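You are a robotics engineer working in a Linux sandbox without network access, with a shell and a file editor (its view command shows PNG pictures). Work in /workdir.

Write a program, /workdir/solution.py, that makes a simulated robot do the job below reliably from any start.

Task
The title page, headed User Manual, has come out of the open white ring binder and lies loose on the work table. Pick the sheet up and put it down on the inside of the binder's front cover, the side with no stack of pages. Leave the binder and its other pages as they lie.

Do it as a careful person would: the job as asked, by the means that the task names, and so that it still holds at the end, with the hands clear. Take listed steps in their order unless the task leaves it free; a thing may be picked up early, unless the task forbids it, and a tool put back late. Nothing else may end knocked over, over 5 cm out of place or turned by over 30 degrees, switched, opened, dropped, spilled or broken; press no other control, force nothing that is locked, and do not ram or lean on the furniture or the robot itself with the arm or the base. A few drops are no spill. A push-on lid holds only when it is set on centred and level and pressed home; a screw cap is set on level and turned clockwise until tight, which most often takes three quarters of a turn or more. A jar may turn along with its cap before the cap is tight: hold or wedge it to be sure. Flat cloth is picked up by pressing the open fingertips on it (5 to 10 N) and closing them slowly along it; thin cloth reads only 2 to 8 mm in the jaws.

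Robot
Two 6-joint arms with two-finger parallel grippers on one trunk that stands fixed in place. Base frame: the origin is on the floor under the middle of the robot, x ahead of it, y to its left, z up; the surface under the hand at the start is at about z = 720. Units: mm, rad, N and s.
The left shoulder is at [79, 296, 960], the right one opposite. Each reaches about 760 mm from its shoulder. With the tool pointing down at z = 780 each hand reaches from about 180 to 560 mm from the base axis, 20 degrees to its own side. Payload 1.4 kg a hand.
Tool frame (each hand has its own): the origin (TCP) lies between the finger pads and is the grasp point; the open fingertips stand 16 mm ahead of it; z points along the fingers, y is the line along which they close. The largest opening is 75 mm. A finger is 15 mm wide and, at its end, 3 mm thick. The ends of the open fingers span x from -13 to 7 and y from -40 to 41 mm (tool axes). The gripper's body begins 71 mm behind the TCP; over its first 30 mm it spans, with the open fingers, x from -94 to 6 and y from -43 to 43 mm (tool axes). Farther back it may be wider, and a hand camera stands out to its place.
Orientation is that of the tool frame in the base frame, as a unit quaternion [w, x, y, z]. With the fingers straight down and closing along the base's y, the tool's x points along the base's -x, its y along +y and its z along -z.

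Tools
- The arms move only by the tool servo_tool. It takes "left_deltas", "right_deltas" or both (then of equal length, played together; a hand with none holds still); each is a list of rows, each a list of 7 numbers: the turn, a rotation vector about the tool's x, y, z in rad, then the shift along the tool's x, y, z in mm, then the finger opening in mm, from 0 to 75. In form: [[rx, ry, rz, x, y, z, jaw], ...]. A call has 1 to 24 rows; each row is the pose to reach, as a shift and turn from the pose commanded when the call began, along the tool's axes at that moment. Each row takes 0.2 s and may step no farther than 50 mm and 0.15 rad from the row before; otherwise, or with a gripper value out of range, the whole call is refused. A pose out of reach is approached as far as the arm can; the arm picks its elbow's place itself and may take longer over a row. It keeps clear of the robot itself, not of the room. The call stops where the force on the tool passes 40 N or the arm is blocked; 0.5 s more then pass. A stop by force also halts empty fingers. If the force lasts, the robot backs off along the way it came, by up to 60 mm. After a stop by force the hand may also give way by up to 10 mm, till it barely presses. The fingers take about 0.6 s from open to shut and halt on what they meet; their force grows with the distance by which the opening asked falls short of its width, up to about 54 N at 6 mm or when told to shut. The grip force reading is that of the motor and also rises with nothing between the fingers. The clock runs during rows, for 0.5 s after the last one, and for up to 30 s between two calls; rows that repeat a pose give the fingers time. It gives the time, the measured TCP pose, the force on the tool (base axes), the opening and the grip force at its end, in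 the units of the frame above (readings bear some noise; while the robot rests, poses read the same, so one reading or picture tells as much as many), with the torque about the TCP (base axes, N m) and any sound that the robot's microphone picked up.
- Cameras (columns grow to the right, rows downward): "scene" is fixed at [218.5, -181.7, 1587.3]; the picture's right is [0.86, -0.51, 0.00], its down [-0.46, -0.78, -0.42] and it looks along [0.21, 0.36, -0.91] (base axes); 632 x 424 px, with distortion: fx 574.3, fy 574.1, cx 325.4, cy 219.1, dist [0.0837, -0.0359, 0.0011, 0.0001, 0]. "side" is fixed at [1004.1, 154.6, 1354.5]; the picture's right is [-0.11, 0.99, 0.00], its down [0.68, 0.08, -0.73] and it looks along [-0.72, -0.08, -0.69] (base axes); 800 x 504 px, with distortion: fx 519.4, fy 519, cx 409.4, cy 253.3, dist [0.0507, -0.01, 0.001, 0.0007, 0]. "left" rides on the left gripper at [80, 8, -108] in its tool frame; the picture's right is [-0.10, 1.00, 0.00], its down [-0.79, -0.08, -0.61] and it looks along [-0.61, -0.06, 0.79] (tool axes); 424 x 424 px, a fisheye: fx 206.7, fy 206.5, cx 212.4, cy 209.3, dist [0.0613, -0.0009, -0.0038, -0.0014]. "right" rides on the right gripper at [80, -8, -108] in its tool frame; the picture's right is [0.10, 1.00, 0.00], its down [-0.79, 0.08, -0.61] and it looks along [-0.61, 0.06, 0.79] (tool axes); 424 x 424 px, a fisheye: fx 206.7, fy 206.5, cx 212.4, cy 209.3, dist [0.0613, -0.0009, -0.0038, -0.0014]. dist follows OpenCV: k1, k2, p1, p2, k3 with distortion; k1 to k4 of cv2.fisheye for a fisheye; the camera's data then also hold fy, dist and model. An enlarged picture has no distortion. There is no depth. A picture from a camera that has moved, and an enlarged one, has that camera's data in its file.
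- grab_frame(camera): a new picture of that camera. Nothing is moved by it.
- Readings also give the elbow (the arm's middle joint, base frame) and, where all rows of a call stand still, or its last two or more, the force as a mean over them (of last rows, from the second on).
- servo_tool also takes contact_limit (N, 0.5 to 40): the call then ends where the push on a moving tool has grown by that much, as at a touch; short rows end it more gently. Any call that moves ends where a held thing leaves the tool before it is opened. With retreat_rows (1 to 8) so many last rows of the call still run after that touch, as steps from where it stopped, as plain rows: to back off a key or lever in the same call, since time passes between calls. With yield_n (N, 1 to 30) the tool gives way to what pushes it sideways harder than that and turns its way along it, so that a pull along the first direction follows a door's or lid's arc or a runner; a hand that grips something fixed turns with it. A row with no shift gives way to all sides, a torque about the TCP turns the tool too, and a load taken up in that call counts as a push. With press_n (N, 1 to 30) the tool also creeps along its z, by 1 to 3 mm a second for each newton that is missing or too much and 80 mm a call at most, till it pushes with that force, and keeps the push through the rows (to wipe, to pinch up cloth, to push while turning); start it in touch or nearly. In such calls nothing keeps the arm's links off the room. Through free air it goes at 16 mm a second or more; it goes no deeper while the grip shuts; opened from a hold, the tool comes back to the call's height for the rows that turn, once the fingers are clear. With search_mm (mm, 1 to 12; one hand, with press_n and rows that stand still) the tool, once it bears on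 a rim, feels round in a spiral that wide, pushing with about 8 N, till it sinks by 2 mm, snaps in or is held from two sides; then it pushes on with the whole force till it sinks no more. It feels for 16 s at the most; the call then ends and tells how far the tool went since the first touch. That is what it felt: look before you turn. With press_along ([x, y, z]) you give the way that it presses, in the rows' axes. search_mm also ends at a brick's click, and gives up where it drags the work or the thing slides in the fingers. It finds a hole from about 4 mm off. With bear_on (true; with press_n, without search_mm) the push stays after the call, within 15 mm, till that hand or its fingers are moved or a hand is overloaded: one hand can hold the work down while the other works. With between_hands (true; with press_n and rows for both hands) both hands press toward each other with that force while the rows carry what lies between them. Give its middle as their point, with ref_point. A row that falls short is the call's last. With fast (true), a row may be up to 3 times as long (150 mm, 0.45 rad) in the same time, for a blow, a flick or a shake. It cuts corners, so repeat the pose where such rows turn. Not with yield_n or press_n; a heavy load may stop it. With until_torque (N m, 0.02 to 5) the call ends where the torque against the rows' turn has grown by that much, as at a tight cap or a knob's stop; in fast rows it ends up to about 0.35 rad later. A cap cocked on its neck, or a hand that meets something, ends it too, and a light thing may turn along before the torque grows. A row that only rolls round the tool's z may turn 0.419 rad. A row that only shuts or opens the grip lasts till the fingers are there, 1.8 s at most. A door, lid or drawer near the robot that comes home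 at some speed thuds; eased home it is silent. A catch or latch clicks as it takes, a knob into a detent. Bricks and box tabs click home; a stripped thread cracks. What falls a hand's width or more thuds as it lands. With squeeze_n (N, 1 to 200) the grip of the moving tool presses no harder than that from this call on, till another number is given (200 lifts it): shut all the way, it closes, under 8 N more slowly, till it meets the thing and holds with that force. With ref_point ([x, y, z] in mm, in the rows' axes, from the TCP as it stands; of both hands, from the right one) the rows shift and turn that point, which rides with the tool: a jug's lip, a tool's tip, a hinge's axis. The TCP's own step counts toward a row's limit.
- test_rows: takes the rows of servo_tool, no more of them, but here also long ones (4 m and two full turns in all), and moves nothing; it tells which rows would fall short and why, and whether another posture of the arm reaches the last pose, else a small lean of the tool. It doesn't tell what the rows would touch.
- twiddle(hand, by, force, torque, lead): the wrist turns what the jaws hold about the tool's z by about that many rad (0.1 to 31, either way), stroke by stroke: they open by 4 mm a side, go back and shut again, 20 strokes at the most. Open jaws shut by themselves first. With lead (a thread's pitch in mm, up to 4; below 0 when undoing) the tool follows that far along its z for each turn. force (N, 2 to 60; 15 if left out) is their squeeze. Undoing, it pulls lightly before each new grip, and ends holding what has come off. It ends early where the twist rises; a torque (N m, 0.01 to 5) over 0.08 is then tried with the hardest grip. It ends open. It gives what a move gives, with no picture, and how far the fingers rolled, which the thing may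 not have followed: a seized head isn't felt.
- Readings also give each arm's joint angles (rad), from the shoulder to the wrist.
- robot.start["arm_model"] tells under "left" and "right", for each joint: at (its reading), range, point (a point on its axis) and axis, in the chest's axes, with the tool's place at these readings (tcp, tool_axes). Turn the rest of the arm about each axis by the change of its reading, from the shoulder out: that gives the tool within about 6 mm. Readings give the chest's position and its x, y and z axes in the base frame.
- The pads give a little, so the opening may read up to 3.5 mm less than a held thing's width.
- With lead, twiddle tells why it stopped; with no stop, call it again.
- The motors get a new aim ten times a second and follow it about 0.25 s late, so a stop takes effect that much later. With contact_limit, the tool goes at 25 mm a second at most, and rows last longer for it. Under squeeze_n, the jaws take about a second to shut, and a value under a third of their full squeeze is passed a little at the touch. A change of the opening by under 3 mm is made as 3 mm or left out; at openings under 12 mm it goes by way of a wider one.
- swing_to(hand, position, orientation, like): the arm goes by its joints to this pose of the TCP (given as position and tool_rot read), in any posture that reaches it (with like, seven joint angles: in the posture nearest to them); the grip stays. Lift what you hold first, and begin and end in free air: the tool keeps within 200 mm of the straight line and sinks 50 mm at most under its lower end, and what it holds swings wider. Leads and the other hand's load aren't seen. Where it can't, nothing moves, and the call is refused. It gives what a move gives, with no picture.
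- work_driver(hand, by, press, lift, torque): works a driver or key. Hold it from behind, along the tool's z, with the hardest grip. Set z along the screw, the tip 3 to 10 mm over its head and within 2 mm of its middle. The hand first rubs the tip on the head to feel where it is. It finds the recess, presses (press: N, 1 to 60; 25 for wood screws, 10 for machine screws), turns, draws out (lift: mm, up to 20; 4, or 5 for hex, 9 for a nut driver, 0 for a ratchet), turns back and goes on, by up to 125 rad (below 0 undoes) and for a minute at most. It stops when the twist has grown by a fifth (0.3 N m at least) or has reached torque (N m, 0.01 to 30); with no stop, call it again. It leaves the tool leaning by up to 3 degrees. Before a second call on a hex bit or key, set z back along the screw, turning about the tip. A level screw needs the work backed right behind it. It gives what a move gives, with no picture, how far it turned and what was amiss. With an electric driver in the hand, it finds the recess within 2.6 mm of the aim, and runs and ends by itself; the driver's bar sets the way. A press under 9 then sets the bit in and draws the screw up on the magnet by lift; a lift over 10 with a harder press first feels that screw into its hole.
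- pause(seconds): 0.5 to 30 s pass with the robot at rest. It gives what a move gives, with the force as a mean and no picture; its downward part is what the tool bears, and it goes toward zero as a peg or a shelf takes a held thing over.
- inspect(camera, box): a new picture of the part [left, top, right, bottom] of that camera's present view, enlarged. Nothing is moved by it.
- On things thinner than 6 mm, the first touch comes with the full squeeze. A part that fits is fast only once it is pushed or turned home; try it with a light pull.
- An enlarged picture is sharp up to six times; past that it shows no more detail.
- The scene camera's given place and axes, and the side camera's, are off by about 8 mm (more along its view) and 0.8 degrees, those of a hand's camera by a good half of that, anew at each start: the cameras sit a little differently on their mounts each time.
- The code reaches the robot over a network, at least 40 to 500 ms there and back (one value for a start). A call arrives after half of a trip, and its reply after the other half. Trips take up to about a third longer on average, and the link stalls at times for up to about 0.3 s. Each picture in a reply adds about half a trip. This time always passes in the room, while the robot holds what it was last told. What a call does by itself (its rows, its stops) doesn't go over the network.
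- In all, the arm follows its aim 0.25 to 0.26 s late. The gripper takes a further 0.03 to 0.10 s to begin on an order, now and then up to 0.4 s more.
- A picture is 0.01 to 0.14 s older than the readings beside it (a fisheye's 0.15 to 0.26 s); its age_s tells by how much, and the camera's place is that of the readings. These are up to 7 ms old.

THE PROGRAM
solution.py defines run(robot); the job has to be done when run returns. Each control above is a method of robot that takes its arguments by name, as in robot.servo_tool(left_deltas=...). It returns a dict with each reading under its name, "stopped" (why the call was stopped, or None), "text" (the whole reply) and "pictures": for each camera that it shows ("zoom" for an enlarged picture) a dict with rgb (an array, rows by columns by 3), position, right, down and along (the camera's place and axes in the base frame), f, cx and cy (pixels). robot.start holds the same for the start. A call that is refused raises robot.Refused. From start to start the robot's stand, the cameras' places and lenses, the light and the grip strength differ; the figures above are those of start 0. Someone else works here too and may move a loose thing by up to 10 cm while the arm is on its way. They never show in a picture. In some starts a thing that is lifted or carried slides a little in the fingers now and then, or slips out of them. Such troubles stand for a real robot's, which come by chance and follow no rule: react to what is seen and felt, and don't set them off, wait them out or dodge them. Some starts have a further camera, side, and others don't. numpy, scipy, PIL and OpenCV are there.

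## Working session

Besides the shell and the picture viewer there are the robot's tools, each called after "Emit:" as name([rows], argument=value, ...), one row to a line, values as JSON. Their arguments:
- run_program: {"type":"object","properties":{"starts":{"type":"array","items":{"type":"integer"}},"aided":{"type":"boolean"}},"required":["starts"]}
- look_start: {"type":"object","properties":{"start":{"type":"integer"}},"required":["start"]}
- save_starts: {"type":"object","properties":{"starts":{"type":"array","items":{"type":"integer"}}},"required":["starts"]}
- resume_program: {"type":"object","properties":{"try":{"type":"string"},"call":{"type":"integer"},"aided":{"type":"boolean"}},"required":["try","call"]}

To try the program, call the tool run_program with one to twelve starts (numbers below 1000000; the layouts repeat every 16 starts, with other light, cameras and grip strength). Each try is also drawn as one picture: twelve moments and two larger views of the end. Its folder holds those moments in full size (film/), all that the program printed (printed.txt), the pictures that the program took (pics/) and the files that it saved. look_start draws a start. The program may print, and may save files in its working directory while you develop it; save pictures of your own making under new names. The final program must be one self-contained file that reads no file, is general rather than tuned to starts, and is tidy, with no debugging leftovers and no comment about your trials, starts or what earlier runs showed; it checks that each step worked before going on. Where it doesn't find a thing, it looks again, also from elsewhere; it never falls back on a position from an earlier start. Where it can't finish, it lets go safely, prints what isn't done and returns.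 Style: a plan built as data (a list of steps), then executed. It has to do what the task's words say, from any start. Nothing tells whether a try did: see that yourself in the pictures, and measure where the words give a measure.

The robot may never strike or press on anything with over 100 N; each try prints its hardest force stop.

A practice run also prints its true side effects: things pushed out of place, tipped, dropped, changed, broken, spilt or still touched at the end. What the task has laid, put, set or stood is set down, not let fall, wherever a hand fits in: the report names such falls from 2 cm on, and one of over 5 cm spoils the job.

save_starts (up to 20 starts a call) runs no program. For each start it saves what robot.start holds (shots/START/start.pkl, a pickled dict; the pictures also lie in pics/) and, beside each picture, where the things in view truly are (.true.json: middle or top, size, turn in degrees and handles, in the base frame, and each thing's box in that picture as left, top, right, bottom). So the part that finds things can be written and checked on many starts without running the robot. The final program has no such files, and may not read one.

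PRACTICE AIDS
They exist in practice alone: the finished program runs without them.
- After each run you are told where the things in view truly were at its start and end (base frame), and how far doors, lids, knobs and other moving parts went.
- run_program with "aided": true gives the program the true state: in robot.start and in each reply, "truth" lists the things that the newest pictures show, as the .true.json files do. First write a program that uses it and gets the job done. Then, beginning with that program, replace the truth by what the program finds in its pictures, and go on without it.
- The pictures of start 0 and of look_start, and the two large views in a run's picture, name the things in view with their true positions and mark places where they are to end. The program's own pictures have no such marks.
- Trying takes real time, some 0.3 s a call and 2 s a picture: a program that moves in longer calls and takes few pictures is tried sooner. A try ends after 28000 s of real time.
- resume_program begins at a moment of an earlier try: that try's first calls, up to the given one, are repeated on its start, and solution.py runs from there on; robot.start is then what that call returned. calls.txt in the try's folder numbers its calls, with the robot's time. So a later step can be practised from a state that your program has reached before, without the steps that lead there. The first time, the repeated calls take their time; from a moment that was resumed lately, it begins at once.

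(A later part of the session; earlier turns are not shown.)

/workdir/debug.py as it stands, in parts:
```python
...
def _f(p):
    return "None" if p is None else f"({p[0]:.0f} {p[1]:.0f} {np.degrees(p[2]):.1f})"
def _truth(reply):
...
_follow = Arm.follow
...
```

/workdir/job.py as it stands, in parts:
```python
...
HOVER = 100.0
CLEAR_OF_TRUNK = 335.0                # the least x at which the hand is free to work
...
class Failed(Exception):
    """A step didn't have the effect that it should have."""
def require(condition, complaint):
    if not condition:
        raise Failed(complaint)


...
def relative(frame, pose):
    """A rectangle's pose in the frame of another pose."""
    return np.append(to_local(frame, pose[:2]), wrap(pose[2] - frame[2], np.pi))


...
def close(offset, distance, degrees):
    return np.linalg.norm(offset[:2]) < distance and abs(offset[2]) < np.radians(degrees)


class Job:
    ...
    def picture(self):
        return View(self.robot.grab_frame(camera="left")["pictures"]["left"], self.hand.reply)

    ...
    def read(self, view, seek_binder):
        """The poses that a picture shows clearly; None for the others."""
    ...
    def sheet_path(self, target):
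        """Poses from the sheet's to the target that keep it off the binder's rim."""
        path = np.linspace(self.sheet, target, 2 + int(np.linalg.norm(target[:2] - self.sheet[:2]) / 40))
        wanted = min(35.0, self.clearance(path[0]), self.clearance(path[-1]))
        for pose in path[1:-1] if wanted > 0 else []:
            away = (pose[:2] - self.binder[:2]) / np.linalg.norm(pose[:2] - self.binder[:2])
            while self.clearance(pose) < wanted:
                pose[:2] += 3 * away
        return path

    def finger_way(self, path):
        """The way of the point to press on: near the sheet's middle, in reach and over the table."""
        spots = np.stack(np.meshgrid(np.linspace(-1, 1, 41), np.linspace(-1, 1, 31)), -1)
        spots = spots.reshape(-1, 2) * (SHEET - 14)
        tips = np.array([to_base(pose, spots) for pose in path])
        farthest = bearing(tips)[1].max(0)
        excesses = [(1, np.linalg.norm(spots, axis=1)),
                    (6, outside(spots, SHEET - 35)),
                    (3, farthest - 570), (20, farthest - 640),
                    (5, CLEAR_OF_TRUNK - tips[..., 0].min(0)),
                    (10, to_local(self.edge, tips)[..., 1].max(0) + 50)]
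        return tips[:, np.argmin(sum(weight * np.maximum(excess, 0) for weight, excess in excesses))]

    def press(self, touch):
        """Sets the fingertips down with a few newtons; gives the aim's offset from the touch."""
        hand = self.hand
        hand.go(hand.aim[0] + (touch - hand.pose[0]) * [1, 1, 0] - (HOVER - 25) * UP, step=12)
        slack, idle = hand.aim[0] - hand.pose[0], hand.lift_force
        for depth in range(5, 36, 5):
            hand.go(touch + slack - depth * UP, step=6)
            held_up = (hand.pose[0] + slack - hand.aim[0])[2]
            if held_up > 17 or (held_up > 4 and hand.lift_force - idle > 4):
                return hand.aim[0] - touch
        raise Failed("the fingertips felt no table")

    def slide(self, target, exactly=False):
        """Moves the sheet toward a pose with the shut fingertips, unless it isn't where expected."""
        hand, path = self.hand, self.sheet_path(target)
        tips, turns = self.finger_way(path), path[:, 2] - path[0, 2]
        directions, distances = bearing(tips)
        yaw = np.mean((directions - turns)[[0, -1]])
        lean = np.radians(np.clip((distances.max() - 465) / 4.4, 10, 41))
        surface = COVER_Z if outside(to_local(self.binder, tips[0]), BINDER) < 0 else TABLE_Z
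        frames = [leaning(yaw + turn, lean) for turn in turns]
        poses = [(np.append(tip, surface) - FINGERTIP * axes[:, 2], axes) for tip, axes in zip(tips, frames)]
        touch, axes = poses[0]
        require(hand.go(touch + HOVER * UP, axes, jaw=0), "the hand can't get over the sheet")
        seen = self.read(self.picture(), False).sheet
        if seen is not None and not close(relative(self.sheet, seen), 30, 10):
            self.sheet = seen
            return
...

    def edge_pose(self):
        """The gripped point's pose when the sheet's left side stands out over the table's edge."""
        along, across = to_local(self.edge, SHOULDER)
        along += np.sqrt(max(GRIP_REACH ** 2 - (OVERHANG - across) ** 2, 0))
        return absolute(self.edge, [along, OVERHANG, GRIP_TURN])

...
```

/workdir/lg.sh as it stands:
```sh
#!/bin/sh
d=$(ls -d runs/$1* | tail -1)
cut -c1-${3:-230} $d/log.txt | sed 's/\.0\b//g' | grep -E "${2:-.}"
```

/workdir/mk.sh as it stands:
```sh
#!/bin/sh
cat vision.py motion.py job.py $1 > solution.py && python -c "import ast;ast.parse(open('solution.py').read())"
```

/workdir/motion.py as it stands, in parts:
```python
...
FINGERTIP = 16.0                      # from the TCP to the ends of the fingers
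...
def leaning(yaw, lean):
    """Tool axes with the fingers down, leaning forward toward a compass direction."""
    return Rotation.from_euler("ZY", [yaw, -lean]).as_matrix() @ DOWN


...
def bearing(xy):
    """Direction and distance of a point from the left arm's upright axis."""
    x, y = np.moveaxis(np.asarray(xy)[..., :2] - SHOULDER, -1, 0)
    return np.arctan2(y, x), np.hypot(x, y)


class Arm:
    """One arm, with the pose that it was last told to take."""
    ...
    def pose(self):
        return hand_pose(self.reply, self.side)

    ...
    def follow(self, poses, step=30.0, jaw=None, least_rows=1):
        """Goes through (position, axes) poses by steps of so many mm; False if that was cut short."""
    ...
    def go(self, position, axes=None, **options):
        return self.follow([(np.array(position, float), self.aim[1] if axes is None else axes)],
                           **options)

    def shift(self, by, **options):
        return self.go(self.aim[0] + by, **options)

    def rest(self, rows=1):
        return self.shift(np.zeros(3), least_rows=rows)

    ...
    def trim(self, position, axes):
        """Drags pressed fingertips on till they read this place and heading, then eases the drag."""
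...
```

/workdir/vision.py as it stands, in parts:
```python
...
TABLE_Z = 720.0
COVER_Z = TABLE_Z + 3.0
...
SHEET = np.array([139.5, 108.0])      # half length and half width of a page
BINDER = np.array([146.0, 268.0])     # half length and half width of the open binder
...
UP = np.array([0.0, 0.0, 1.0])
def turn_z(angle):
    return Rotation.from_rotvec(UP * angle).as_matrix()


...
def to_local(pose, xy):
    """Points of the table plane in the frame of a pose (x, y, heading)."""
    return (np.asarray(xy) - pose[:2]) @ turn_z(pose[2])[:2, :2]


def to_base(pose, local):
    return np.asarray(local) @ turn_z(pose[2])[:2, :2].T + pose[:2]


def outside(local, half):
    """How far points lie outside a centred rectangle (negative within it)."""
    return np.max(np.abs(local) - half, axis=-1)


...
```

Emit:
run_program(starts=[12,13,14,15], aided=true)

```text
start 12: the program ran to its end; ended at 285 s after 146 calls; force stops 0; side effects: none; picture: runs/016_start12/film.png
truly, at the start (base frame, mm): user manual page middle [651.0, 168.0, 720.0], its own corners [[502.0, 253.0, 720.0], [524.0, 38.0, 720.0], [801.0, 67.0, 720.0], [779.0, 282.0, 720.0]], 100% lying open; open front cover of the binder top [288.0, 118.0, 723.0], turned 96.0 degrees; binder ring half middle [301.0, -17.0, 743.0], turned to -0.0 degrees (shut 0.0, open 20.0); binder ring half middle [299.0, 4.0, 743.0], turned to -0.0 degrees (shut 0.0, open 20.0); important information page middle [309.0, -108.0, 727.0], its own corners [[161.0, -21.0, 732.0], [181.0, -236.0, 725.0], [458.0, -211.0, 725.0], [439.0, 4.0, 732.0]], 100% lying open; setting up page middle [311.0, -108.0, 726.0], its own corners [[162.0, -22.0, 731.0], [183.0, -237.0, 725.0], [461.0, -209.0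, 725.0], [440.0, 6.0, 731.0]], 100% lying open; service record page middle [309.0, -107.0, 725.0], its own corners [[161.0, -21.0, 731.0], [181.0, -235.0, 724.0], [459.0, -210.0, 724.0], [439.0, 5.0, 730.0]], 100% lying open; spare parts page middle [311.0, -107.0, 725.0], its own corners [[162.0, -22.0, 730.0], [184.0, -237.0, 724.0], [462.0, -208.0, 724.0], [440.0, 6.0, 730.0]], 100% lying open; fault log page middle [309.0, -107.0, 725.0], its own corners [[161.0, -21.0, 729.0], [181.0, -235.0, 724.0], [459.0, -210.0, 724.0], [439.0, 5.0, 729.0]], 100% lying open; ring binder middle [300.0, -7.0, 724.0], turned 96.0 degrees; binder back cover middle [314.0, -149.0, 721.0], turned to 0.0 degrees (shut 97.0, open 0.0); ring lever middle [447.0, 8.0, 731.0], turned to -0.0 degrees (shut 0.0, open 40.0); ring lever middle [154.0, -21.0, 731.0], turned to -0.0 degrees (shut 0.0, open 40.0); binder front cover middle [287.0, 136.0, 721.0], turned to 0.0 degrees (shut 97.0, open 0.0); ballpoint pen middle [588.0, -205.0, 725.0], turned 41.0 degrees; pen button middle [634.0, -162.0, 725.0], slid to -0.0 (shut 0.0, open 6.0)
truly, at the end (base frame, mm): user manual page middle [291.0, 136.0, 724.0], its own corners [[141.0, 221.0, 723.0], [164.0, 6.0, 724.0], [441.0, 35.0, 723.0], [419.0, 250.0, 723.0]], 100% lying open; open front cover of the binder top [288.0, 118.0, 723.0], turned 96.0 degrees; binder front cover middle [287.0, 136.0, 721.0], turned to 0.0 degrees (shut 97.0, open 0.0); eraser middle [450.0, -550.0, 726.0], turned 90.0 degrees; binder back cover middle [314.0, -149.0, 721.0], turned to 0.0 degrees (shut 97.0, open 0.0); binder ring half middle [299.0, 4.0, 743.0], turned to -0.0 degrees (shut 0.0, open 20.0); important information page middle [309.0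, -108.0, 727.0], its own corners [[161.0, -21.0, 732.0], [181.0, -236.0, 726.0], [458.0, -211.0, 725.0], [439.0, 4.0, 732.0]], 100% lying open; setting up page middle [311.0, -108.0, 726.0], its own corners [[162.0, -22.0, 731.0], [183.0, -237.0, 725.0], [461.0, -209.0, 725.0], [440.0, 6.0, 732.0]], 100% lying open; service record page middle [309.0, -107.0, 726.0], its own corners [[162.0, -21.0, 731.0], [181.0, -235.0, 724.0], [459.0, -210.0, 724.0], [439.0, 5.0, 730.0]], 100% lying open; spare parts page middle [311.0, -107.0, 725.0], its own corners [[162.0, -22.0, 730.0], [184.0, -237.0, 724.0], [462.0, -208.0, 724.0], [440.0, 6.0, 730.0]], 100% lying open; binder ring half middle [301.0, -17.0, 743.0], turned to -0.0 degrees (shut 0.0, open 20.0); ring binder middle [300.0, -7.0, 724.0], turned 96.0 degrees; ring lever middle [447.0, 8.0, 731.0], turned to -0.0 degrees (shut 0.0, open 40.0); highlighter middle [605.0, -550.0, 728.0], turned 90.0 degrees
truly, parts that move: binder ring half turns from 0 (shut) to 20 (open) degrees: -0 at the start, -0 to -0 on the way, -0 at the end; binder ring half turns from 0 (shut) to 20 (open) degrees: -0 at the start, -0 to -0 on the way, -0 at the end; binder back cover turns from 97 (shut) to 0 (open) degrees: 0 at the start, 0 to 0 on the way, 0 at the end; ring lever turns from 0 (shut) to 40 (open) degrees: -0 at the start, -0 to -0 on the way, -0 at the end; ring lever turns from 0 (shut) to 40 (open) degrees: -0 at the start, -0 to -0 on the way, -0 at the end; binder front cover turns from 97 (shut) to 0 (open) degrees: 0 at the start, 0 to 0 on the way, 0 at the end; pen button slides from 0 (shut) to 6 (open) mm: -0 at the start, -0 to -0 on the way, -0 at the end; ring lever turns from 0 (shut) to 40 (open) degrees: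 -0 at the start, -0 to -0 on the way, -0 at the end
Could not lift the sheet: dropped.
The title page lies on the inside of the front cover.

start 13: the program ran to its end; ended at 263 s after 132 calls; force stops 0; side effects: none; picture: runs/016_start13/film.png
truly, at the start (base frame, mm): user manual page middle [701.0, 218.0, 720.0], its own corners [[552.0, 303.0, 720.0], [574.0, 88.0, 720.0], [851.0, 117.0, 720.0], [829.0, 332.0, 720.0]], 100% lying open; open front cover of the binder top [338.0, 168.0, 723.0], turned 96.0 degrees; binder ring half middle [351.0, 33.0, 743.0], turned to -0.0 degrees (shut 0.0, open 20.0); binder ring half middle [349.0, 54.0, 743.0], turned to -0.0 degrees (shut 0.0, open 20.0); ring lever middle [204.0, 29.0, 731.0], turned to -0.0 degrees (shut 0.0, open 40.0); ring binder middle [350.0, 43.0, 724.0], turned 96.0 degrees; important information page middle [359.0, -58.0, 727.0], its own corners [[211.0, 29.0, 732.0], [231.0, -186.0, 725.0], [508.0, -161.0, 725.0], [489.0, 54.0, 732.0]], 100% lying open; service record page middle [359.0, -57.0, 725.0], its own corners [[211.0, 29.0, 731.0], [231.0, -185.0, 724.0], [509.0, -160.0, 724.0], [489.0, 55.0, 730.0]], 100% lying open; setting up page middle [361.0, -58.0, 726.0], its own corners [[212.0, 28.0, 731.0], [233.0, -187.0, 725.0], [511.0, -159.0, 725.0], [490.0, 56.0, 731.0]], 100% lying open; daily checks page middle [360.0, -57.0, 726.0], its own corners [[212.0, 28.0, 731.0], [233.0, -186.0, 724.0], [510.0, -159.0, 724.0], [490.0, 55.0, 731.0]], 100% lying open; fault log page middle [359.0, -57.0, 725.0], its own corners [[211.0, 29.0, 729.0], [231.0, -185.0, 724.0], [509.0, -160.0, 724.0], [489.0, 55.0, 729.0]], 100% lying open; spare parts page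 middle [361.0, -57.0, 725.0], its own corners [[212.0, 28.0, 730.0], [234.0, -187.0, 724.0], [512.0, -158.0, 724.0], [490.0, 56.0, 730.0]], 100% lying open; binder back cover middle [364.0, -99.0, 721.0], turned to 0.0 degrees (shut 97.0, open 0.0); binder front cover middle [337.0, 186.0, 721.0], turned to 0.0 degrees (shut 97.0, open 0.0); ring lever middle [497.0, 58.0, 731.0], turned to -0.0 degrees (shut 0.0, open 40.0); ballpoint pen middle [638.0, -155.0, 725.0], turned 41.0 degrees
truly, at the end (base frame, mm): user manual page middle [363.0, 214.0, 723.0], its own corners [[225.0, 112.0, 723.0], [222.0, 328.0, 724.0], [500.0, 332.0, 723.0], [504.0, 116.0, 724.0]], 100% lying open; open front cover of the binder top [363.0, 215.0, 723.0], turned 90.0 degrees; binder front cover middle [363.0, 233.0, 721.0], turned to 0.0 degrees (shut 97.0, open 0.0); binder ring half middle [363.0, 101.0, 743.0], turned to -0.0 degrees (shut 0.0, open 20.0); binder ring half middle [363.0, 79.0, 743.0], turned to -0.0 degrees (shut 0.0, open 20.0); ring binder middle [363.0, 90.0, 724.0], turned 90.0 degrees; ring lever middle [215.0, 90.0, 731.0], turned to -0.0 degrees (shut 0.0, open 40.0); eraser middle [500.0, -500.0, 726.0], turned 90.0 degrees; ring lever middle [510.0, 90.0, 731.0], turned to -0.0 degrees (shut 0.0, open 40.0); important information page middle [361.0, -12.0, 727.0], its own corners [[223.0, 89.0, 731.0], [220.0, -126.0, 725.0], [499.0, -129.0, 725.0], [501.0, 87.0, 732.0]], 100% lying open; service record page middle [361.0, -11.0, 725.0], its own corners [[223.0, 90.0, 730.0], [221.0, -126.0, 724.0], [500.0, -129.0, 724.0], [502.0, 87.0, 730.0]], 100% lying open; daily checks page middle [362.0, -12.0, 726.0], its own corners [[223.0, 89.0, 730.0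], [222.0, -127.0, 724.0], [501.0, -128.0, 724.0], [502.0, 88.0, 731.0]], 100% lying open; setting up page middle [362.0, -12.0, 726.0], its own corners [[223.0, 88.0, 730.0], [223.0, -128.0, 725.0], [502.0, -128.0, 725.0], [502.0, 88.0, 732.0]], 100% lying open; spare parts page middle [363.0, -11.0, 725.0], its own corners [[223.0, 88.0, 730.0], [224.0, -127.0, 724.0], [503.0, -127.0, 724.0], [502.0, 89.0, 730.0]], 100% lying open; fault log page middle [361.0, -11.0, 725.0], its own corners [[223.0, 90.0, 730.0], [221.0, -126.0, 724.0], [500.0, -128.0, 724.0], [502.0, 88.0, 729.0]], 100% lying open
truly, parts that move: binder ring half turns from 0 (shut) to 20 (open) degrees: -0 at the start, -0 to -0 on the way, -0 at the end; binder ring half turns from 0 (shut) to 20 (open) degrees: -0 at the start, -0 to -0 on the way, -0 at the end; ring lever turns from 0 (shut) to 40 (open) degrees: -0 at the start, -0 to -0 on the way, -0 at the end; binder back cover turns from 97 (shut) to 0 (open) degrees: 0 at the start, 0 to 0 on the way, 0 at the end; binder front cover turns from 97 (shut) to 0 (open) degrees: 0 at the start, 0 to 0 on the way, 0 at the end; ring lever turns from 0 (shut) to 40 (open) degrees: -0 at the start, -0 to -0 on the way, -0 at the end; ring lever turns from 0 (shut) to 40 (open) degrees: -0 at the start, -0 to -0 on the way, -0 at the end; pen button slides from 0 (shut) to 6 (open) mm: -0 at the start, -0 to -0 on the way, -0 at the end
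Could not carry it over the front cover: dropped.
The title page lies on the inside of the front cover.

start 14: the program ran to its end; ended at 269 s after 148 calls; force stops 0; side effects: none; picture: runs/016_start14/film.png
truly, at the start (base frame, mm): user manual page middle [751.0, 168.0, 720.0], its own corners [[602.0, 253.0, 720.0], [624.0, 38.0, 720.0], [901.0, 67.0, 720.0], [879.0, 282.0, 720.0]], 100% lying open; open front cover of the binder top [388.0, 118.0, 723.0], turned 96.0 degrees; ring lever middle [254.0, -21.0, 731.0], turned to -0.0 degrees (shut 0.0, open 40.0); binder front cover middle [387.0, 136.0, 721.0], turned to 0.0 degrees (shut 97.0, open 0.0); binder ring half middle [401.0, -17.0, 743.0], turned to -0.0 degrees (shut 0.0, open 20.0); binder ring half middle [399.0, 4.0, 743.0], turned to -0.0 degrees (shut 0.0, open 20.0); ring binder middle [400.0, -6.0, 724.0], turned 96.0 degrees; important information page middle [409.0, -108.0, 727.0], its own corners [[261.0, -21.0, 732.0], [281.0, -236.0, 725.0], [559.0, -211.0, 725.0], [539.0, 4.0, 732.0]], 100% lying open; service record page middle [409.0, -107.0, 725.0], its own corners [[262.0, -20.0, 731.0], [281.0, -235.0, 724.0], [559.0, -210.0, 724.0], [539.0, 5.0, 730.0]], 100% lying open; setting up page middle [411.0, -107.0, 726.0], its own corners [[262.0, -22.0, 731.0], [283.0, -237.0, 725.0], [561.0, -209.0, 725.0], [540.0, 6.0, 731.0]], 100% lying open; daily checks page middle [410.0, -107.0, 726.0], its own corners [[262.0, -21.0, 731.0], [283.0, -236.0, 724.0], [560.0, -209.0, 724.0], [540.0, 6.0, 731.0]], 100% lying open; fault log page middle [410.0, -107.0, 725.0], its own corners [[261.0, -20.0, 729.0], [281.0, -235.0, 724.0], [559.0, -210.0, 724.0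], [539.0, 5.0, 729.0]], 100% lying open; spare parts page middle [411.0, -107.0, 725.0], its own corners [[262.0, -22.0, 730.0], [284.0, -237.0, 724.0], [562.0, -208.0, 724.0], [540.0, 7.0, 730.0]], 100% lying open; binder back cover middle [414.0, -149.0, 721.0], turned to 0.0 degrees (shut 97.0, open 0.0); ring lever middle [547.0, 8.0, 731.0], turned to -0.0 degrees (shut 0.0, open 40.0)
truly, at the end (base frame, mm): user manual page middle [388.0, 149.0, 724.0], its own corners [[239.0, 234.0, 723.0], [262.0, 19.0, 723.0], [539.0, 49.0, 723.0], [515.0, 264.0, 728.0]], 100% lying open; open front cover of the binder top [393.0, 128.0, 723.0], turned 95.0 degrees; binder front cover middle [391.0, 146.0, 721.0], turned to 0.0 degrees (shut 97.0, open 0.0); binder ring half middle [402.0, 14.0, 743.0], turned to -0.0 degrees (shut 0.0, open 20.0); binder back cover middle [414.0, -139.0, 721.0], turned to 0.0 degrees (shut 97.0, open 0.0); binder ring half middle [403.0, -7.0, 743.0], turned to -0.0 degrees (shut 0.0, open 20.0); ring binder middle [403.0, 4.0, 724.0], turned 95.0 degrees; eraser middle [550.0, -550.0, 726.0], turned 90.0 degrees; ring lever middle [256.0, -8.0, 731.0], turned to -0.0 degrees (shut 0.0, open 40.0); important information page middle [410.0, -98.0, 727.0], its own corners [[264.0, -8.0, 731.0], [279.0, -223.0, 725.0], [557.0, -203.0, 725.0], [542.0, 12.0, 731.0]], 100% lying open; setting up page middle [411.0, -98.0, 726.0], its own corners [[264.0, -9.0, 731.0], [282.0, -225.0, 725.0], [560.0, -202.0, 725.0], [542.0, 13.0, 731.0]], 100% lying open; service record page middle [410.0, -97.0, 725.0], its own corners [[264.0, -8.0, 730.0], [279.0, -223.0, 724.0], [558.0, -203.0, 724.0], [542.0, 12.0, 730.0]], 100% lying open; spare parts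 page middle [412.0, -97.0, 725.0], its own corners [[264.0, -9.0, 729.0], [283.0, -224.0, 724.0], [561.0, -201.0, 724.0], [542.0, 14.0, 730.0]], 100% lying open
truly, parts that move: ring lever turns from 0 (shut) to 40 (open) degrees: -0 at the start, -0 to -0 on the way, -0 at the end; binder front cover turns from 97 (shut) to 0 (open) degrees: 0 at the start, 0 to 0 on the way, 0 at the end; binder ring half turns from 0 (shut) to 20 (open) degrees: -0 at the start, -0 to -0 on the way, -0 at the end; binder ring half turns from 0 (shut) to 20 (open) degrees: -0 at the start, -0 to -0 on the way, -0 at the end; binder back cover turns from 97 (shut) to 0 (open) degrees: 0 at the start, 0 to 0 on the way, 0 at the end; ring lever turns from 0 (shut) to 40 (open) degrees: -0 at the start, -0 to -0 on the way, -0 at the end; ring lever turns from 0 (shut) to 40 (open) degrees: -0 at the start, -0 to -0 on the way, -0 at the end; pen button slides from 0 (shut) to 6 (open) mm: -0 at the start, -0 to -0 on the way, -0 at the end
Could not carry it over the front cover: dropped.
The title page lies on the inside of the front cover.

start 15: the program ran to its end; ended at 250 s after 138 calls; force stops 0; side effects: none; picture: runs/016_start15/film.png
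truly, at the start (base frame, mm): user manual page middle [751.0, 168.0, 720.0], its own corners [[602.0, 253.0, 720.0], [624.0, 38.0, 720.0], [901.0, 67.0, 720.0], [879.0, 282.0, 720.0]], 100% lying open; open front cover of the binder top [388.0, 118.0, 723.0], turned 96.0 degrees; ring lever middle [254.0, -21.0, 731.0], turned to -0.0 degrees (shut 0.0, open 40.0); binder ring half middle [401.0, -17.0, 743.0], turned to -0.0 degrees (shut 0.0, open 20.0); binder ring half middle [399.0, 4.0, 743.0], turned to -0.0 degrees (shut 0.0, open 20.0); binder front cover middle [387.0, 136.0, 721.0], turned to 0.0 degrees (shut 97.0, open 0.0); ring binder middle [400.0, -6.0, 724.0], turned 96.0 degrees; important information page middle [409.0, -108.0, 727.0], its own corners [[261.0, -21.0, 732.0], [281.0, -236.0, 725.0], [559.0, -211.0, 725.0], [539.0, 4.0, 732.0]], 100% lying open; service record page middle [409.0, -107.0, 725.0], its own corners [[262.0, -20.0, 731.0], [281.0, -235.0, 724.0], [559.0, -210.0, 724.0], [539.0, 5.0, 730.0]], 100% lying open; setting up page middle [411.0, -107.0, 726.0], its own corners [[262.0, -22.0, 731.0], [283.0, -237.0, 725.0], [561.0, -209.0, 725.0], [540.0, 6.0, 731.0]], 100% lying open; fault log page middle [410.0, -107.0, 725.0], its own corners [[261.0, -20.0, 729.0], [281.0, -235.0, 724.0], [559.0, -210.0, 724.0], [539.0, 5.0, 729.0]], 100% lying open; spare parts page middle [411.0, -107.0, 725.0], its own corners [[262.0, -22.0, 730.0], [284.0, -237.0, 724.0], [562.0, -208.0, 724.0], [540.0, 7.0, 730.0]], 100% lying open; binder back cover middle [414.0, -149.0, 721.0], turned to 0.0 degrees (shut 97.0, open 0.0); ring lever middle [547.0, 8.0, 731.0], turned to -0.0 degrees (shut 0.0, open 40.0)
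truly, at the end (base frame, mm): user manual page middle [406.0, 159.0, 724.0], its own corners [[268.0, 58.0, 723.0], [266.0, 274.0, 727.0], [545.0, 275.0, 729.0], [546.0, 60.0, 724.0]], 100% lying open; open front cover of the binder top [406.0, 153.0, 723.0], turned 91.0 degrees; binder front cover middle [406.0, 172.0, 721.0], turned to 0.0 degrees (shut 97.0, open 0.0); binder ring half middle [408.0, 39.0, 743.0], turned to -0.0 degrees (shut 0.0, open 20.0); ring lever middle [260.0, 27.0, 731.0], turned to -0.0 degrees (shut 0.0, open 40.0); binder ring half middle [408.0, 18.0, 743.0], turned to -0.0 degrees (shut 0.0, open 20.0); ring binder middle [408.0, 28.0, 724.0], turned 91.0 degrees; eraser middle [550.0, -550.0, 726.0], turned 90.0 degrees; binder back cover middle [410.0, -115.0, 721.0], turned to 0.0 degrees (shut 97.0, open 0.0); ring lever middle [555.0, 30.0, 731.0], turned to -0.0 degrees (shut 0.0, open 40.0)
truly, parts that move: ring lever turns from 0 (shut) to 40 (open) degrees: -0 at the start, -0 to -0 on the way, -0 at the end; binder ring half turns from 0 (shut) to 20 (open) degrees: -0 at the start, -0 to -0 on the way, -0 at the end; binder ring half turns from 0 (shut) to 20 (open) degrees: -0 at the start, -0 to -0 on the way, -0 at the end; binder front cover turns from 97 (shut) to 0 (open) degrees: 0 at the start, 0 to 0 on the way, 0 at the end; binder back cover turns from 97 (shut) to 0 (open) degrees: 0 at the start, 0 to 0 on the way, 0 at the end; ring lever turns from 0 (shut) to 40 (open) degrees: -0 at the start, -0 to -0 on the way, -0 at the end; ring lever turns from 0 (shut) to 40 (open) degrees: -0 at the start, -0 to -0 on the way, -0 at the end; pen button slides from 0 (shut) to 6 (open) mm: -0 at the start,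 -0 to -0 on the way, -0 at the end
Could not carry it over the front cover: dropped.
The title page lies on the inside of the front cover.
```

```bash
cd /workdir && for i in 13 15; do echo == $i; ./lg.sh 016_start$i . 190 | sed -n '/_drop/,/take t/p' | grep -v view_toward | head -42; done
```

```text
== 13
  _drop t=115.7 aim=[388, 310, 970] off=[-0, -1, -2] F=[2, 1, 0] gap=19.8 S=(414 216 24.5) z=[723, 724, 721, 721] top=724 open=1   
  _drop t=117.5 aim=[388, 310, 970] off=[-0, -1, -2] F=[2, 2, 0] gap=19.8 S=(414 216 24.5) z=[723, 724, 721, 721] top=724 open=1   
  _drop t=119.9 aim=[388, 310, 970] off=[-0, -1, -2] F=[1, 0, 1] gap=0 S=(414 216 24.5) z=[723, 724, 721, 721] top=724 open=1   
LOOK 10 survey B=(349 36 7.3) S=(405 215 26.6) rel=(79 171 19.3) E=None [[0.71, 0.99], [0.82, 1]] err [-0.1, -1.7] -7.7 | dB (-1 -7 1.7) dS (-9 -0 2.1) truerel (81 166 18.9)
LOOK 11 look_at_sheet B=(355 40 7.5) S=(412 215 26.3) rel=(79 166 18.9) E=(730 586 1.4) [[0.85, 0.99], [0.9, 1]] err [0.1, -2.1] -8.7 | dB (5 -3 1.9) dS (-2 -0 1.9) truerel (81 166 18.9)
  slide t=135.9 aim=[408, 216, 838] off=[2, -4, 6] F=[2, 0, 3] gap=0 S=(414 216 24.5) z=[723, 724, 721, 721] top=724 open=1   
LOOK 12 slide B=(355 38 7.3) S=(412 213 26.5) rel=(79 167 19.2) E=(823 587 1.6) [[0.37, 0.94], [0.73, 0.94]] err [0.6, -2.1] -5.4 | dB (5 -5 1.7) dS (-2 -2 2) truerel (81 166 18.9)
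  press t=140.2 aim=[406, 220, 763] off=[1, -2, 4] F=[-1, -0, 3] gap=0 S=(414 216 24.5) z=[723, 724, 721, 721] top=724 open=1   
  press t=142.2 aim=[407, 218, 730] off=[2, -1, 8] F=[-3, 1, 6] gap=0 S=(414 216 24.5) z=[723, 724, 721, 721] top=724 open=1   
  press t=143.2 aim=[407, 218, 725] off=[2, -1, 13] F=[-4, 0, 9] gap=0 S=(414 216 24.5) z=[723, 724, 721, 721] top=724 open=1   
  slide t=151.3 aim=[554, 479, 725] off=[5, -1, 11] F=[-12, -5, 5] gap=0 S=(526 392 26.3) z=[723, 721, 720, 721] top=724 open=1   
  slide t=152.3 aim=[554, 479, 725] off=[5, -1, 12] F=[-7, -3, 4] gap=0 S=(526 392 26.3) z=[723, 721, 720, 721] top=724 open=1   
  slide t=154.8 aim=[554, 479, 763] off=[-4, -4, -11] F=[-6, -3, -1] gap=0 S=(524 391 27.2) z=[723, 721, 720, 721] top=724 open=1   
  rise t=156.4 aim=[554, 479, 820] off=[-3, -3, -12] F=[-1, -1, -2] gap=0 S=(524 391 27.2) z=[723, 721, 720, 721] top=724 open=1   
LOOK 13 look_at_sheet B=(371 84 1.5) S=(525 390 28.8) rel=(161 302 27.4) E=(554 578 0.6) [[0.29, 1], [0.87, 1]] err [1.2, -1.7] -7.9 | dB (8 -6 1.9) dS (1 -1 1.7) truerel (159 302 27.6)
  slide t=163.2 aim=[520, 381, 836] off=[-0, 2, 5] F=[-4, -1, 1] gap=0 S=(524 391 27.2) z=[723, 721, 720, 721] top=724 open=1   
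LOOK 14 slide B=(369 79 0.6) S=(524 386 28.5) rel=(158 306 28) E=(662 577 1.8) [[0.11, 1], [0.74, 0.96]] err [0.9, -2.2] -6 | dB (6 -11 1) dS (0 -5 1.4) truerel (159 302 27.6)
  press t=167.3 aim=[520, 379, 761] off=[1, 1, 7] F=[-0, 1, 2] gap=0 S=(524 391 27.2) z=[723, 721, 720, 721] top=724 open=1   
  press t=169.5 aim=[519, 380, 724] off=[3, 1, 12] F=[-3, -1, 5] gap=0 S=(524 391 27) z=[725, 721, 720, 721] top=728 open=1   
  press t=170.5 aim=[519, 380, 719] off=[3, 1, 17] F=[-4, -1, 8] gap=0 S=(524 391 26.8) z=[725, 721, 720, 721] top=728 open=1   
  slide t=174.5 aim=[510, 523, 719] off=[10, -3, 18] F=[-4, -2, 5] gap=0 S=(520 528 43.3) z=[723, 721, 694, 721] top=723 open=1   
  slide t=175.5 aim=[510, 523, 719] off=[10, -3, 18] F=[-4, -5, 6] gap=0 S=(520 528 43.3) z=[723, 721, 693, 721] top=723 open=1   
  slide t=178.2 aim=[510, 523, 761] off=[-3, -5, -10] F=[3, 1, -2] gap=0 S=(514 528 43.2) z=[723, 721, 692, 721] top=723 open=1   
  rise t=179.8 aim=[510, 523, 820] off=[-1, -3, -9] F=[1, -0, -2] gap=0 S=(514 528 43.2) z=[723, 721, 692, 721] top=723 open=1   
LOOK 15 look_at_sheet B=(375 85 1.5) S=(514 527 45) rel=(151 438 43.5) E=(322 578 0.3) [[0.35, 1], [0.83, 0.96]] err [1.3, -1.7] -8.2 | dB  dS (1 -0 1.8) truerel 
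LOOK 16 look_at_cover B=(364 86 1.7) S=(502 534 45.5) rel=(151 445 43.8) E=(840 591 0.8) [[0.89, 0.99], [0.8, 0.96]] err [0.5, -1.8] -7.6 | dB (1 -4 2.1) dS (-12 7 2.3) truerel (148 439 43.6
LOOK 17 look_at_sheet B=(376 85 1.7) S=(514 527 45.2) rel=(151 438 43.4) E=(324 576 2.2) [[0.36, 1], [0.84, 0.96]] err [1.3, -1.6] -7.5 | dB  dS (-0 -0 2) truerel 
  take t=200 aim=[404, 629, 834] off=[0, -0, 3] F=[-3, -9, 2] gap=75 S=(514 528 43.2) z=[723, 721, 692, 721] top=723 open=1   
== 15
  _drop t=100.1 aim=[407, 84, 965] off=[1, 0, 6] F=[0, -0, 3] gap=19.9 S=(392 11 -0.6) z=[764, 723, 729, 776] top=776 open=1   
  _drop t=101.7 aim=[407, 84, 965] off=[1, 0, 6] F=[1, -1, 2] gap=19.9 S=(391 20 1.3) z=[767, 723, 724, 775] top=775 open=1   
  _drop t=103.8 aim=[407, 84, 965] off=[1, -0, 5] F=[1, 0, 1] gap=0 S=(391 20 1.3) z=[767, 723, 724, 775] top=775 open=1   
LOOK 10 survey B=(399 -24 7.9) S=(389 7 1.1) rel=(-5 33 -6.8) E=None [[0.77, 0.97], [0.83, 0.98]] err [0.3, -1] -8.9 | dB (-1 -18 2.3) dS (-2 -13 -0.2) truerel (-6 26 -4.3)
LOOK 11 look_at_sheet B=(383 2 7.4) S=(369 22 1.5) rel=(-11 22 -5.9) E=None [[0.61, 0.96], [0.91, 0.97]] err [4.3, 2.3] -4.7 | dB (-17 8 1.8) dS (-22 3 0.2) truerel (-6 26 -4.3)
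  slide t=116.2 aim=[365, 26, 838] off=[-2, 1, -5] F=[4, -7, -1] gap=0 S=(391 20 1.3) z=[767, 723, 724, 775] top=775 open=1   
LOOK 12 slide B=(402 73 6.3) S=(392 25 3) rel=(-15 -47 -3.3) E=None [[0.44, 0.88], [0.8, 0.98]] err [9.9, -2.7] -24 | dB (2 79 0.7) dS (1 6 1.6) truerel (-6 26 -4.3)
  press t=120.2 aim=[367, 25, 763] off=[2, -3, 6] F=[-0, 0, 2] gap=0 S=(391 20 1.3) z=[767, 723, 724, 775] top=775 open=1   
  press t=122.2 aim=[363, 28, 727] off=[3, -5, 16] F=[-1, -0, 10] gap=0 S=(390 24 0.2) z=[783, 731, 723, 779] top=783 open=0.96   
  slide t=133 aim=[582, 441, 727] off=[8, -3, 13] F=[-9, -4, 4] gap=0 S=(573 353 10.3) z=[723, 721, 720, 721] top=724 open=1   
  slide t=133.8 aim=[582, 441, 727] off=[8, -3, 13] F=[-6, -3, 3] gap=0 S=(573 353 10.3) z=[723, 721, 720, 721] top=724 open=1   
  slide t=136 aim=[582, 441, 763] off=[-4, -4, -13] F=[-0, -1, -3] gap=0 S=(570 352 11.6) z=[723, 721, 720, 721] top=724 open=1   
  rise t=137.6 aim=[582, 441, 820] off=[-2, -3, -13] F=[1, -1, -3] gap=0 S=(570 352 11.6) z=[723, 721, 720, 721] top=724 open=1   
LOOK 13 look_at_sheet B=(417 32 2) S=(573 357 13) rel=(166 320 11.1) E=(605 534 -0) [[0.44, 0.98], [0.85, 1]] err [1.1, 0.7] -0.1 | dB (9 3 1.4) dS (2 5 1.4) truerel (166 322 11)
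  slide t=143.6 aim=[565, 350, 836] off=[-1, 2, 4] F=[-8, 0, -0] gap=0 S=(570 352 11.6) z=[723, 721, 720, 721] top=724 open=1   
LOOK 14 slide B=(418 27 2.2) S=(572 352 12.8) rel=(167 319 10.7) E=(770 530 0.8) [[0.19, 0.99], [0.77, 0.99]] err [1, 0.2] 1.8 | dB (10 -2 1.6) dS (2 -0 1.2) truerel (166 322 11)
  press t=147.4 aim=[566, 349, 761] off=[3, 3, 8] F=[-4, -1, 1] gap=0 S=(570 352 11.6) z=[723, 721, 720, 721] top=724 open=1   
  press t=149.4 aim=[561, 347, 723] off=[5, 2, 15] F=[-2, 1, 4] gap=0 S=(570 352 11.6) z=[723, 721, 720, 721] top=724 open=1   
  press t=150.2 aim=[561, 347, 718] off=[4, 2, 20] F=[-5, 0, 6] gap=0 S=(570 352 11.6) z=[723, 721, 720, 721] top=724 open=1   
  slide t=154.1 aim=[537, 478, 718] off=[13, -5, 21] F=[-12, -5, 6] gap=0 S=(555 470 31.8) z=[720, 721, 703, 721] top=723 open=1   
  slide t=154.9 aim=[537, 478, 718] off=[13, -5, 21] F=[-6, -3, 6] gap=0 S=(555 470 31.8) z=[720, 721, 703, 721] top=723 open=1   
  slide t=157.4 aim=[537, 478, 761] off=[-4, -5, -11] F=[2, 0, -3] gap=0 S=(540 470 32.6) z=[720, 721, 702, 721] top=723 open=1   
  rise t=158.8 aim=[537, 478, 820] off=[-3, -4, -11] F=[0, -0, -2] gap=0 S=(540 470 32.6) z=[720, 721, 702, 721] top=723 open=1   
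LOOK 15 look_at_sheet B=(417 33 2.2) S=(538 476 34) rel=(138 438 31.8) E=(338 536 2.3) [[0.48, 0.99], [0.81, 0.98]] err [1, 1.2] 2.2 | dB  dS (-2 6 1.4) truerel 
  slide t=164.4 aim=[533, 467, 836] off=[-1, 1, 5] F=[-10, -3, 0] gap=0 S=(540 470 32.6) z=[720, 721, 702, 721] top=723 open=1   
LOOK 16 slide B=(412 35 1.7) S=(538 477 33.8) rel=(139 438 32.2) E=None [[0.14, 1], [0.76, 0.97]] err [2.3, 2.2] 2.9 | dB  dS (-3 7 1.2) truerel 
  press t=168 aim=[534, 465, 761] off=[1, 3, 8] F=[2, 1, 2] gap=0 S=(540 470 32.6) z=[720, 721, 702, 721] top=723 open=1   
  press t=170 aim=[532, 464, 723] off=[3, 3, 15] F=[-0, -0, 5] gap=0 S=(540 470 32.7) z=[720, 721, 703, 721] top=723 open=1   
  press t=170.8 aim=[532, 464, 718] off=[3, 3, 20] F=[-2, -0, 7] gap=0 S=(540 470 32.7) z=[720, 721, 703, 721] top=723 open=1   
  slide t=172.8 aim=[540, 488, 718] off=[10, -4, 21] F=[7, 2, 5] gap=0 S=(556 483 46) z=[720, 721, 686, 721] top=723 open=1   
  slide t=173.6 aim=[540, 488, 718] off=[10, -4, 21] F=[1, -1, 6] gap=0 S=(556 483 46) z=[720, 721, 686, 721] top=723 open=1   
  slide t=176 aim=[540, 488, 761] off=[-2, -5, -9] F=[4, 1, -2] gap=0 S=(546 482 46.6) z=[720, 721, 682, 722] top=724 open=1   
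  rise t=177.4 aim=[540, 488, 820] off=[-1, -5, -11] F=[0, -1, -2] gap=0 S=(546 482 46.7) z=[720, 721, 683, 721] top=724 open=1   
LOOK 17 look_at_sheet B=(416 33 2.4) S=(541 491 48.6) rel=(144 452 46.1) E=(344 537 1.6) [[0.47, 0.99], [0.81, 0.93]] err [0.8, 1.7] 2.7 | dB  dS (-5 8 1.9) truerel 
LOOK 18 look_at_cover B=(409 27 2.3) S=(535 489 48.5) rel=(145 456 46.2) E=(886 543 0.5) [[0.89, 0.99], [0.79, 0.93]] err [2.4, -0.1] 2.4 | dB (1 -2 1.7) dS (-11 7 1.8) truerel (143 452 46.1
LOOK 19 look_at_sheet B=(418 33 2.2) S=(544 490 48.4) rel=(143 452 46.2) E=(346 536 1.2) [[0.48, 0.99], [0.83, 0.94]] err [1, 1.1] 2.7 | dB  dS (-2 8 1.8) truerel 
  take t=195.9 aim=[429, 585, 834] off=[1, 2, 5] F=[-1, 2, 1] gap=74.9 S=(546 482 46.7) z=[720, 721, 683, 721] top=724 open=1   
```

```bash
cd /workdir && awk '$2>139 && $2<153' runs/016_start13/calls.txt | cut -c1-100; cat e1.py | head -20
cat > e2.py <<'E'

def run(robot):
    h = Arm(robot, "left")
    p, R = h.pose
    h.aim = (np.array([407., 218, 725]), R); h.jaw = 0
    for k in range(14):
        _follow(h, [(h.aim[0] + [10.5, 18.6, 0], R)], step=10)
        t = {x["name"]: x for x in h.reply["truth"]}
        c = t.get("binder front cover"); s = _truth(h.reply)
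        tip = h.pose[0] + 16 * h.pose[1][:, 2]
        print(k, tip.round().tolist(), np.round(h.reply["left_force"]).tolist(), "S", _f(s["sheet"]), s["top"], "cover", c and c["centre"], "tip in binder", to_local(np.array([350, 43, np.radians(5.6)]), tip[:2]).round().tolist())
E
./mk.sh "debug.py e2.py"
```

```text
69 140.2 s servo_tool
70 142.2 s servo_tool
71 143.2 s servo_tool
72 148.9 s servo_tool
73 151.3 s servo_tool
74 152.3 s servo_tool

def run(robot):
    job = Job(robot)
    hand = job.hand
    hand.jaw = 0
    hand.aim = (np.array([499., 548, 745]), edgewise(np.radians(42.8), np.radians(22), np.radians(-18)))
    job.slant = np.radians(-18)
    job.sheet = np.array([552, 470, np.radians(42.8)]); job.binder = np.array([406, -10, np.radians(9.5)]); job.goal = absolute(job.binder, GOAL)
    for p in job.lift_poses():
        hand.go(*p, step=20)
    robot.inspect(camera="side", box=[450, 100, 800, 480])
    job.carry()
    for p in job.lay_poses()[1:]:
        hand.go(*p, step=15)
        if p[0][2] in (720+173, 720+96): robot.inspect(camera="side", box=[300, 130, 600, 400])
    job.let_go()
    robot.inspect(camera="side", box=[300, 130, 600, 400])
```

Emit:
resume_program(try="016_start13", call=71, aided=true)

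```text
start 13: the program ran to its end; ended at 163 s after 14 calls; force stops 0; side effects: page is still touched; picture: runs/017_start13/film.png
truly, at the start (base frame, mm): user manual page middle [701.0, 218.0, 720.0], its own corners [[552.0, 303.0, 720.0], [574.0, 88.0, 720.0], [851.0, 117.0, 720.0], [829.0, 332.0, 720.0]], 100% lying open; open front cover of the binder top [338.0, 168.0, 723.0], turned 96.0 degrees; binder ring half middle [351.0, 33.0, 743.0], turned to -0.0 degrees (shut 0.0, open 20.0); binder ring half middle [349.0, 54.0, 743.0], turned to -0.0 degrees (shut 0.0, open 20.0); ring lever middle [204.0, 29.0, 731.0], turned to -0.0 degrees (shut 0.0, open 40.0); ring binder middle [350.0, 43.0, 724.0], turned 96.0 degrees; important information page middle [359.0, -58.0, 727.0], its own corners [[211.0, 29.0, 732.0], [231.0, -186.0, 725.0], [508.0, -161.0, 725.0], [489.0, 54.0, 732.0]], 100% lying open; service record page middle [359.0, -57.0, 725.0], its own corners [[211.0, 29.0, 731.0], [231.0, -185.0, 724.0], [509.0, -160.0, 724.0], [489.0, 55.0, 730.0]], 100% lying open; setting up page middle [361.0, -58.0, 726.0], its own corners [[212.0, 28.0, 731.0], [233.0, -187.0, 725.0], [511.0, -159.0, 725.0], [490.0, 56.0, 731.0]], 100% lying open; daily checks page middle [360.0, -57.0, 726.0], its own corners [[212.0, 28.0, 731.0], [233.0, -186.0, 724.0], [510.0, -159.0, 724.0], [490.0, 55.0, 731.0]], 100% lying open; fault log page middle [359.0, -57.0, 725.0], its own corners [[211.0, 29.0, 729.0], [231.0, -185.0, 724.0], [509.0, -160.0, 724.0], [489.0, 55.0, 729.0]], 100% lying open; spare parts page middle [361.0, -57.0, 725.0], its own corners [[212.0, 28.0, 730.0], [234.0, -187.0, 724.0], [512.0, -158.0, 724.0],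 [490.0, 56.0, 730.0]], 100% lying open; binder back cover middle [364.0, -99.0, 721.0], turned to 0.0 degrees (shut 97.0, open 0.0); binder front cover middle [337.0, 186.0, 721.0], turned to 0.0 degrees (shut 97.0, open 0.0); ring lever middle [497.0, 58.0, 731.0], turned to -0.0 degrees (shut 0.0, open 40.0); ballpoint pen middle [638.0, -155.0, 725.0], turned 41.0 degrees
truly, at the end (base frame, mm): user manual page middle [551.0, 438.0, 721.0], its own corners [[483.0, 281.0, 726.0], [372.0, 466.0, 721.0], [611.0, 609.0, 720.0], [722.0, 424.0, 721.0]], 100% lying open; open front cover of the binder top [347.0, 185.0, 723.0], turned 94.0 degrees; binder front cover middle [346.0, 203.0, 721.0], turned to 0.0 degrees (shut 97.0, open 0.0); eraser middle [500.0, -500.0, 726.0], turned 90.0 degrees; ring lever middle [502.0, 70.0, 731.0], turned to -0.0 degrees (shut 0.0, open 40.0); binder back cover middle [364.0, -83.0, 721.0], turned to 0.0 degrees (shut 97.0, open 0.0)
truly, parts that move: binder ring half turns from 0 (shut) to 20 (open) degrees: -0 at the start, -0 to -0 on the way, -0 at the end; binder ring half turns from 0 (shut) to 20 (open) degrees: -0 at the start, -0 to -0 on the way, -0 at the end; ring lever turns from 0 (shut) to 40 (open) degrees: -0 at the start, -0 to -0 on the way, -0 at the end; binder back cover turns from 97 (shut) to 0 (open) degrees: 0 at the start, 0 to 0 on the way, 0 at the end; binder front cover turns from 97 (shut) to 0 (open) degrees: 0 at the start, 0 to 0 on the way, 0 at the end; ring lever turns from 0 (shut) to 40 (open) degrees: -0 at the start, -0 to -0 on the way, -0 at the end; ring lever turns from 0 (shut) to 40 (open) degrees: -0 at the start, -0 to -0 on the way, -0 at the end; pen button slides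 from 0 (shut) to 6 (open) mm: -0 at the start, -0 to -0 on the way, -0 at the end
0 [427.0, 226.0, 722.0] [-3.0, -1.0, 8.0] S (428 223 24.0) 724.0 cover [340.0, 190.0, 721.0] tip in binder [95.0, 175.0]
1 [439.0, 242.0, 723.0] [-3.0, -2.0, 7.0] S (440 238 25.5) 724.0 cover [341.0, 191.0, 721.0] tip in binder [108.0, 189.0]
2 [452.0, 262.0, 723.0] [-4.0, -2.0, 7.0] S (449 254 27.4) 724.0 cover [342.0, 194.0, 721.0] tip in binder [123.0, 208.0]
3 [463.0, 282.0, 723.0] [-4.0, -1.0, 7.0] S (461 274 27.8) 724.0 cover [342.0, 194.0, 721.0] tip in binder [136.0, 227.0]
4 [475.0, 304.0, 722.0] [-2.0, -1.0, 5.0] S (469 289 28.0) 724.0 cover [344.0, 198.0, 721.0] tip in binder [150.0, 248.0]
5 [488.0, 324.0, 723.0] [-1.0, -1.0, 1.0] S (475 300 29.3) 724.0 cover [346.0, 202.0, 721.0] tip in binder [165.0, 266.0]
6 [496.0, 342.0, 721.0] [-6.0, -3.0, 6.0] S (480 310 30.6) 731.0 cover [346.0, 203.0, 721.0] tip in binder [174.0, 284.0]
7 [503.0, 364.0, 720.0] [-7.0, -1.0, 4.0] S (491 330 36.7) 725.0 cover [346.0, 203.0, 721.0] tip in binder [184.0, 304.0]
8 [512.0, 383.0, 720.0] [-5.0, -2.0, 3.0] S (498 350 34.1) 725.0 cover [346.0, 203.0, 721.0] tip in binder [194.0, 323.0]
9 [520.0, 404.0, 721.0] [-5.0, -2.0, 3.0] S (505 371 33.1) 724.0 cover [346.0, 203.0, 721.0] tip in binder [204.0, 343.0]
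10 [531.0, 422.0, 720.0] [-7.0, -3.0, 4.0] S (516 390 31.8) 724.0 cover [346.0, 203.0, 721.0] tip in binder [217.0, 359.0]
11 [543.0, 441.0, 721.0] [-6.0, -1.0, 3.0] S (528 408 31.4) 724.0 cover [346.0, 203.0, 721.0] tip in binder [231.0, 377.0]
12 [553.0, 458.0, 721.0] [-7.0, -4.0, 4.0] S (538 426 31.2) 725.0 cover [346.0, 203.0, 721.0] tip in binder [243.0, 394.0]
13 [562.0, 477.0, 721.0] [-10.0, -4.0, 2.0] S (547 445 30.9) 726.0 cover [346.0, 203.0, 721.0] tip in binder [253.0, 411.0]
```

```bash
cd /workdir && python - <<'E'
s=open('job.py').read()
a=s.index('    def finger_way(');b=s.index('    def edge_pose(')
s=s[:a]+'''    def finger_way(self, path):
        """The way of the point to press on, for as long as it stays on the table or on the cover."""
        spots = np.stack(np.meshgrid(np.linspace(-1, 1, 41), np.linspace(-1, 1, 31)), -1)
        spots = spots.reshape(-1, 2) * (SHEET - 14)
        tips = np.array([to_base(pose, spots) for pose in path])
        in_binder = to_local(self.binder, tips)
        to_rim = outside(in_binder, BINDER)
        surfaces = [to_rim > 30, (to_rim < -20) & (in_binder[..., 1] > 75)]
        steps = np.cumprod(surfaces, axis=1).sum(1).max(0)
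        require(steps.max() > 1, "the sheet lies where it can't be slid")
        farthest = bearing(tips)[1].max(0)
        excesses = [(1, np.linalg.norm(spots, axis=1)),
                    (6, outside(spots, SHEET - 35)),
                    (3, farthest - 570), (20, farthest - 640),
                    (5, CLEAR_OF_TRUNK - tips[..., 0].min(0)),
                    (10, to_local(self.edge, tips)[..., 1].max(0) + 50),
                    (40, len(path) - steps), (1e4, 2 - steps)]
        best = np.argmin(sum(weight * np.maximum(excess, 0) for weight, excess in excesses))
        return tips[:steps[best], best]

    def press(self, touch, lightly):
        """Sets the hovering fingertips down with a few newtons; gives the aim's offset from the touch."""
        hand = self.hand
        hand.shift((touch - hand.pose[0]) * [1, 1, 0] - (HOVER - 25) * UP, step=12)
        slack, idle = hand.aim[0] - hand.pose[0], hand.lift_force
        for depth in range(0 if lightly else 5, 36, 5):
            hand.go(touch + slack - depth * UP, step=6)
            held_up = (hand.pose[0] + slack - hand.aim[0])[2]
            if held_up > 17 or (held_up > 4 and hand.lift_force - idle > 4):
                if lightly:
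                    hand.shift((held_up - 3) * UP)
                return hand.aim[0] - touch
        raise Failed("the fingertips felt no table")

    def slide(self, target, exactly=False):
        """Moves the sheet toward a pose with the shut fingertips, unless it isn't where expected."""
        hand, path = self.hand, self.sheet_path(target)
        tips = self.finger_way(path)
        turns = path[:len(tips), 2] - path[0, 2]
        directions, distances = bearing(tips)
        yaw = np.mean((directions - turns)[[0, -1]])
        lean = np.radians(np.clip((distances.max() - 465) / 4.4, 10, 41))
        on_cover = outside(to_local(self.binder, tips[0]), BINDER) < 0
        frames = [leaning(yaw + turn, lean) for turn in turns]
        poses = [(np.append(tip, COVER_Z if on_cover else TABLE_Z) - FINGERTIP * axes[:, 2], axes)
                 for tip, axes in zip(tips, frames)]
        touch, axes = poses[0]
        require(hand.go(touch + HOVER * UP, axes, jaw=0), "the hand can't get over the sheet")
        seen = self.read(self.picture(), False).sheet
        if seen is not None and not close(relative(self.sheet, seen), 30, 10):
            self.sheet = seen
            return
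        offset, start = self.press(touch, lightly=on_cover), hand.pose
        arrived = hand.follow([(position + offset, axes) for position, axes in poses[1:]],
                              step=10, least_rows=2)
        hand.rest()
        if exactly and arrived:
            hand.trim(start[0] + poses[-1][0] - touch, turn_z(turns[-1]) @ start[1])
        self.sheet = path[len(tips) - 1]
        hand.shift((25 - offset[2]) * UP, step=5)

'''+s[b:]
def rep(a,b):
    global s
    assert s.count(a)==1,(s.count(a),a)
    s=s.replace(a,b)
rep('self.sheet[:2]) / 40))','self.sheet[:2]) / 28))')
open('job.py','w').write(s)
E
./mk.sh "debug.py drop.py"
```

```text
(no output)
```

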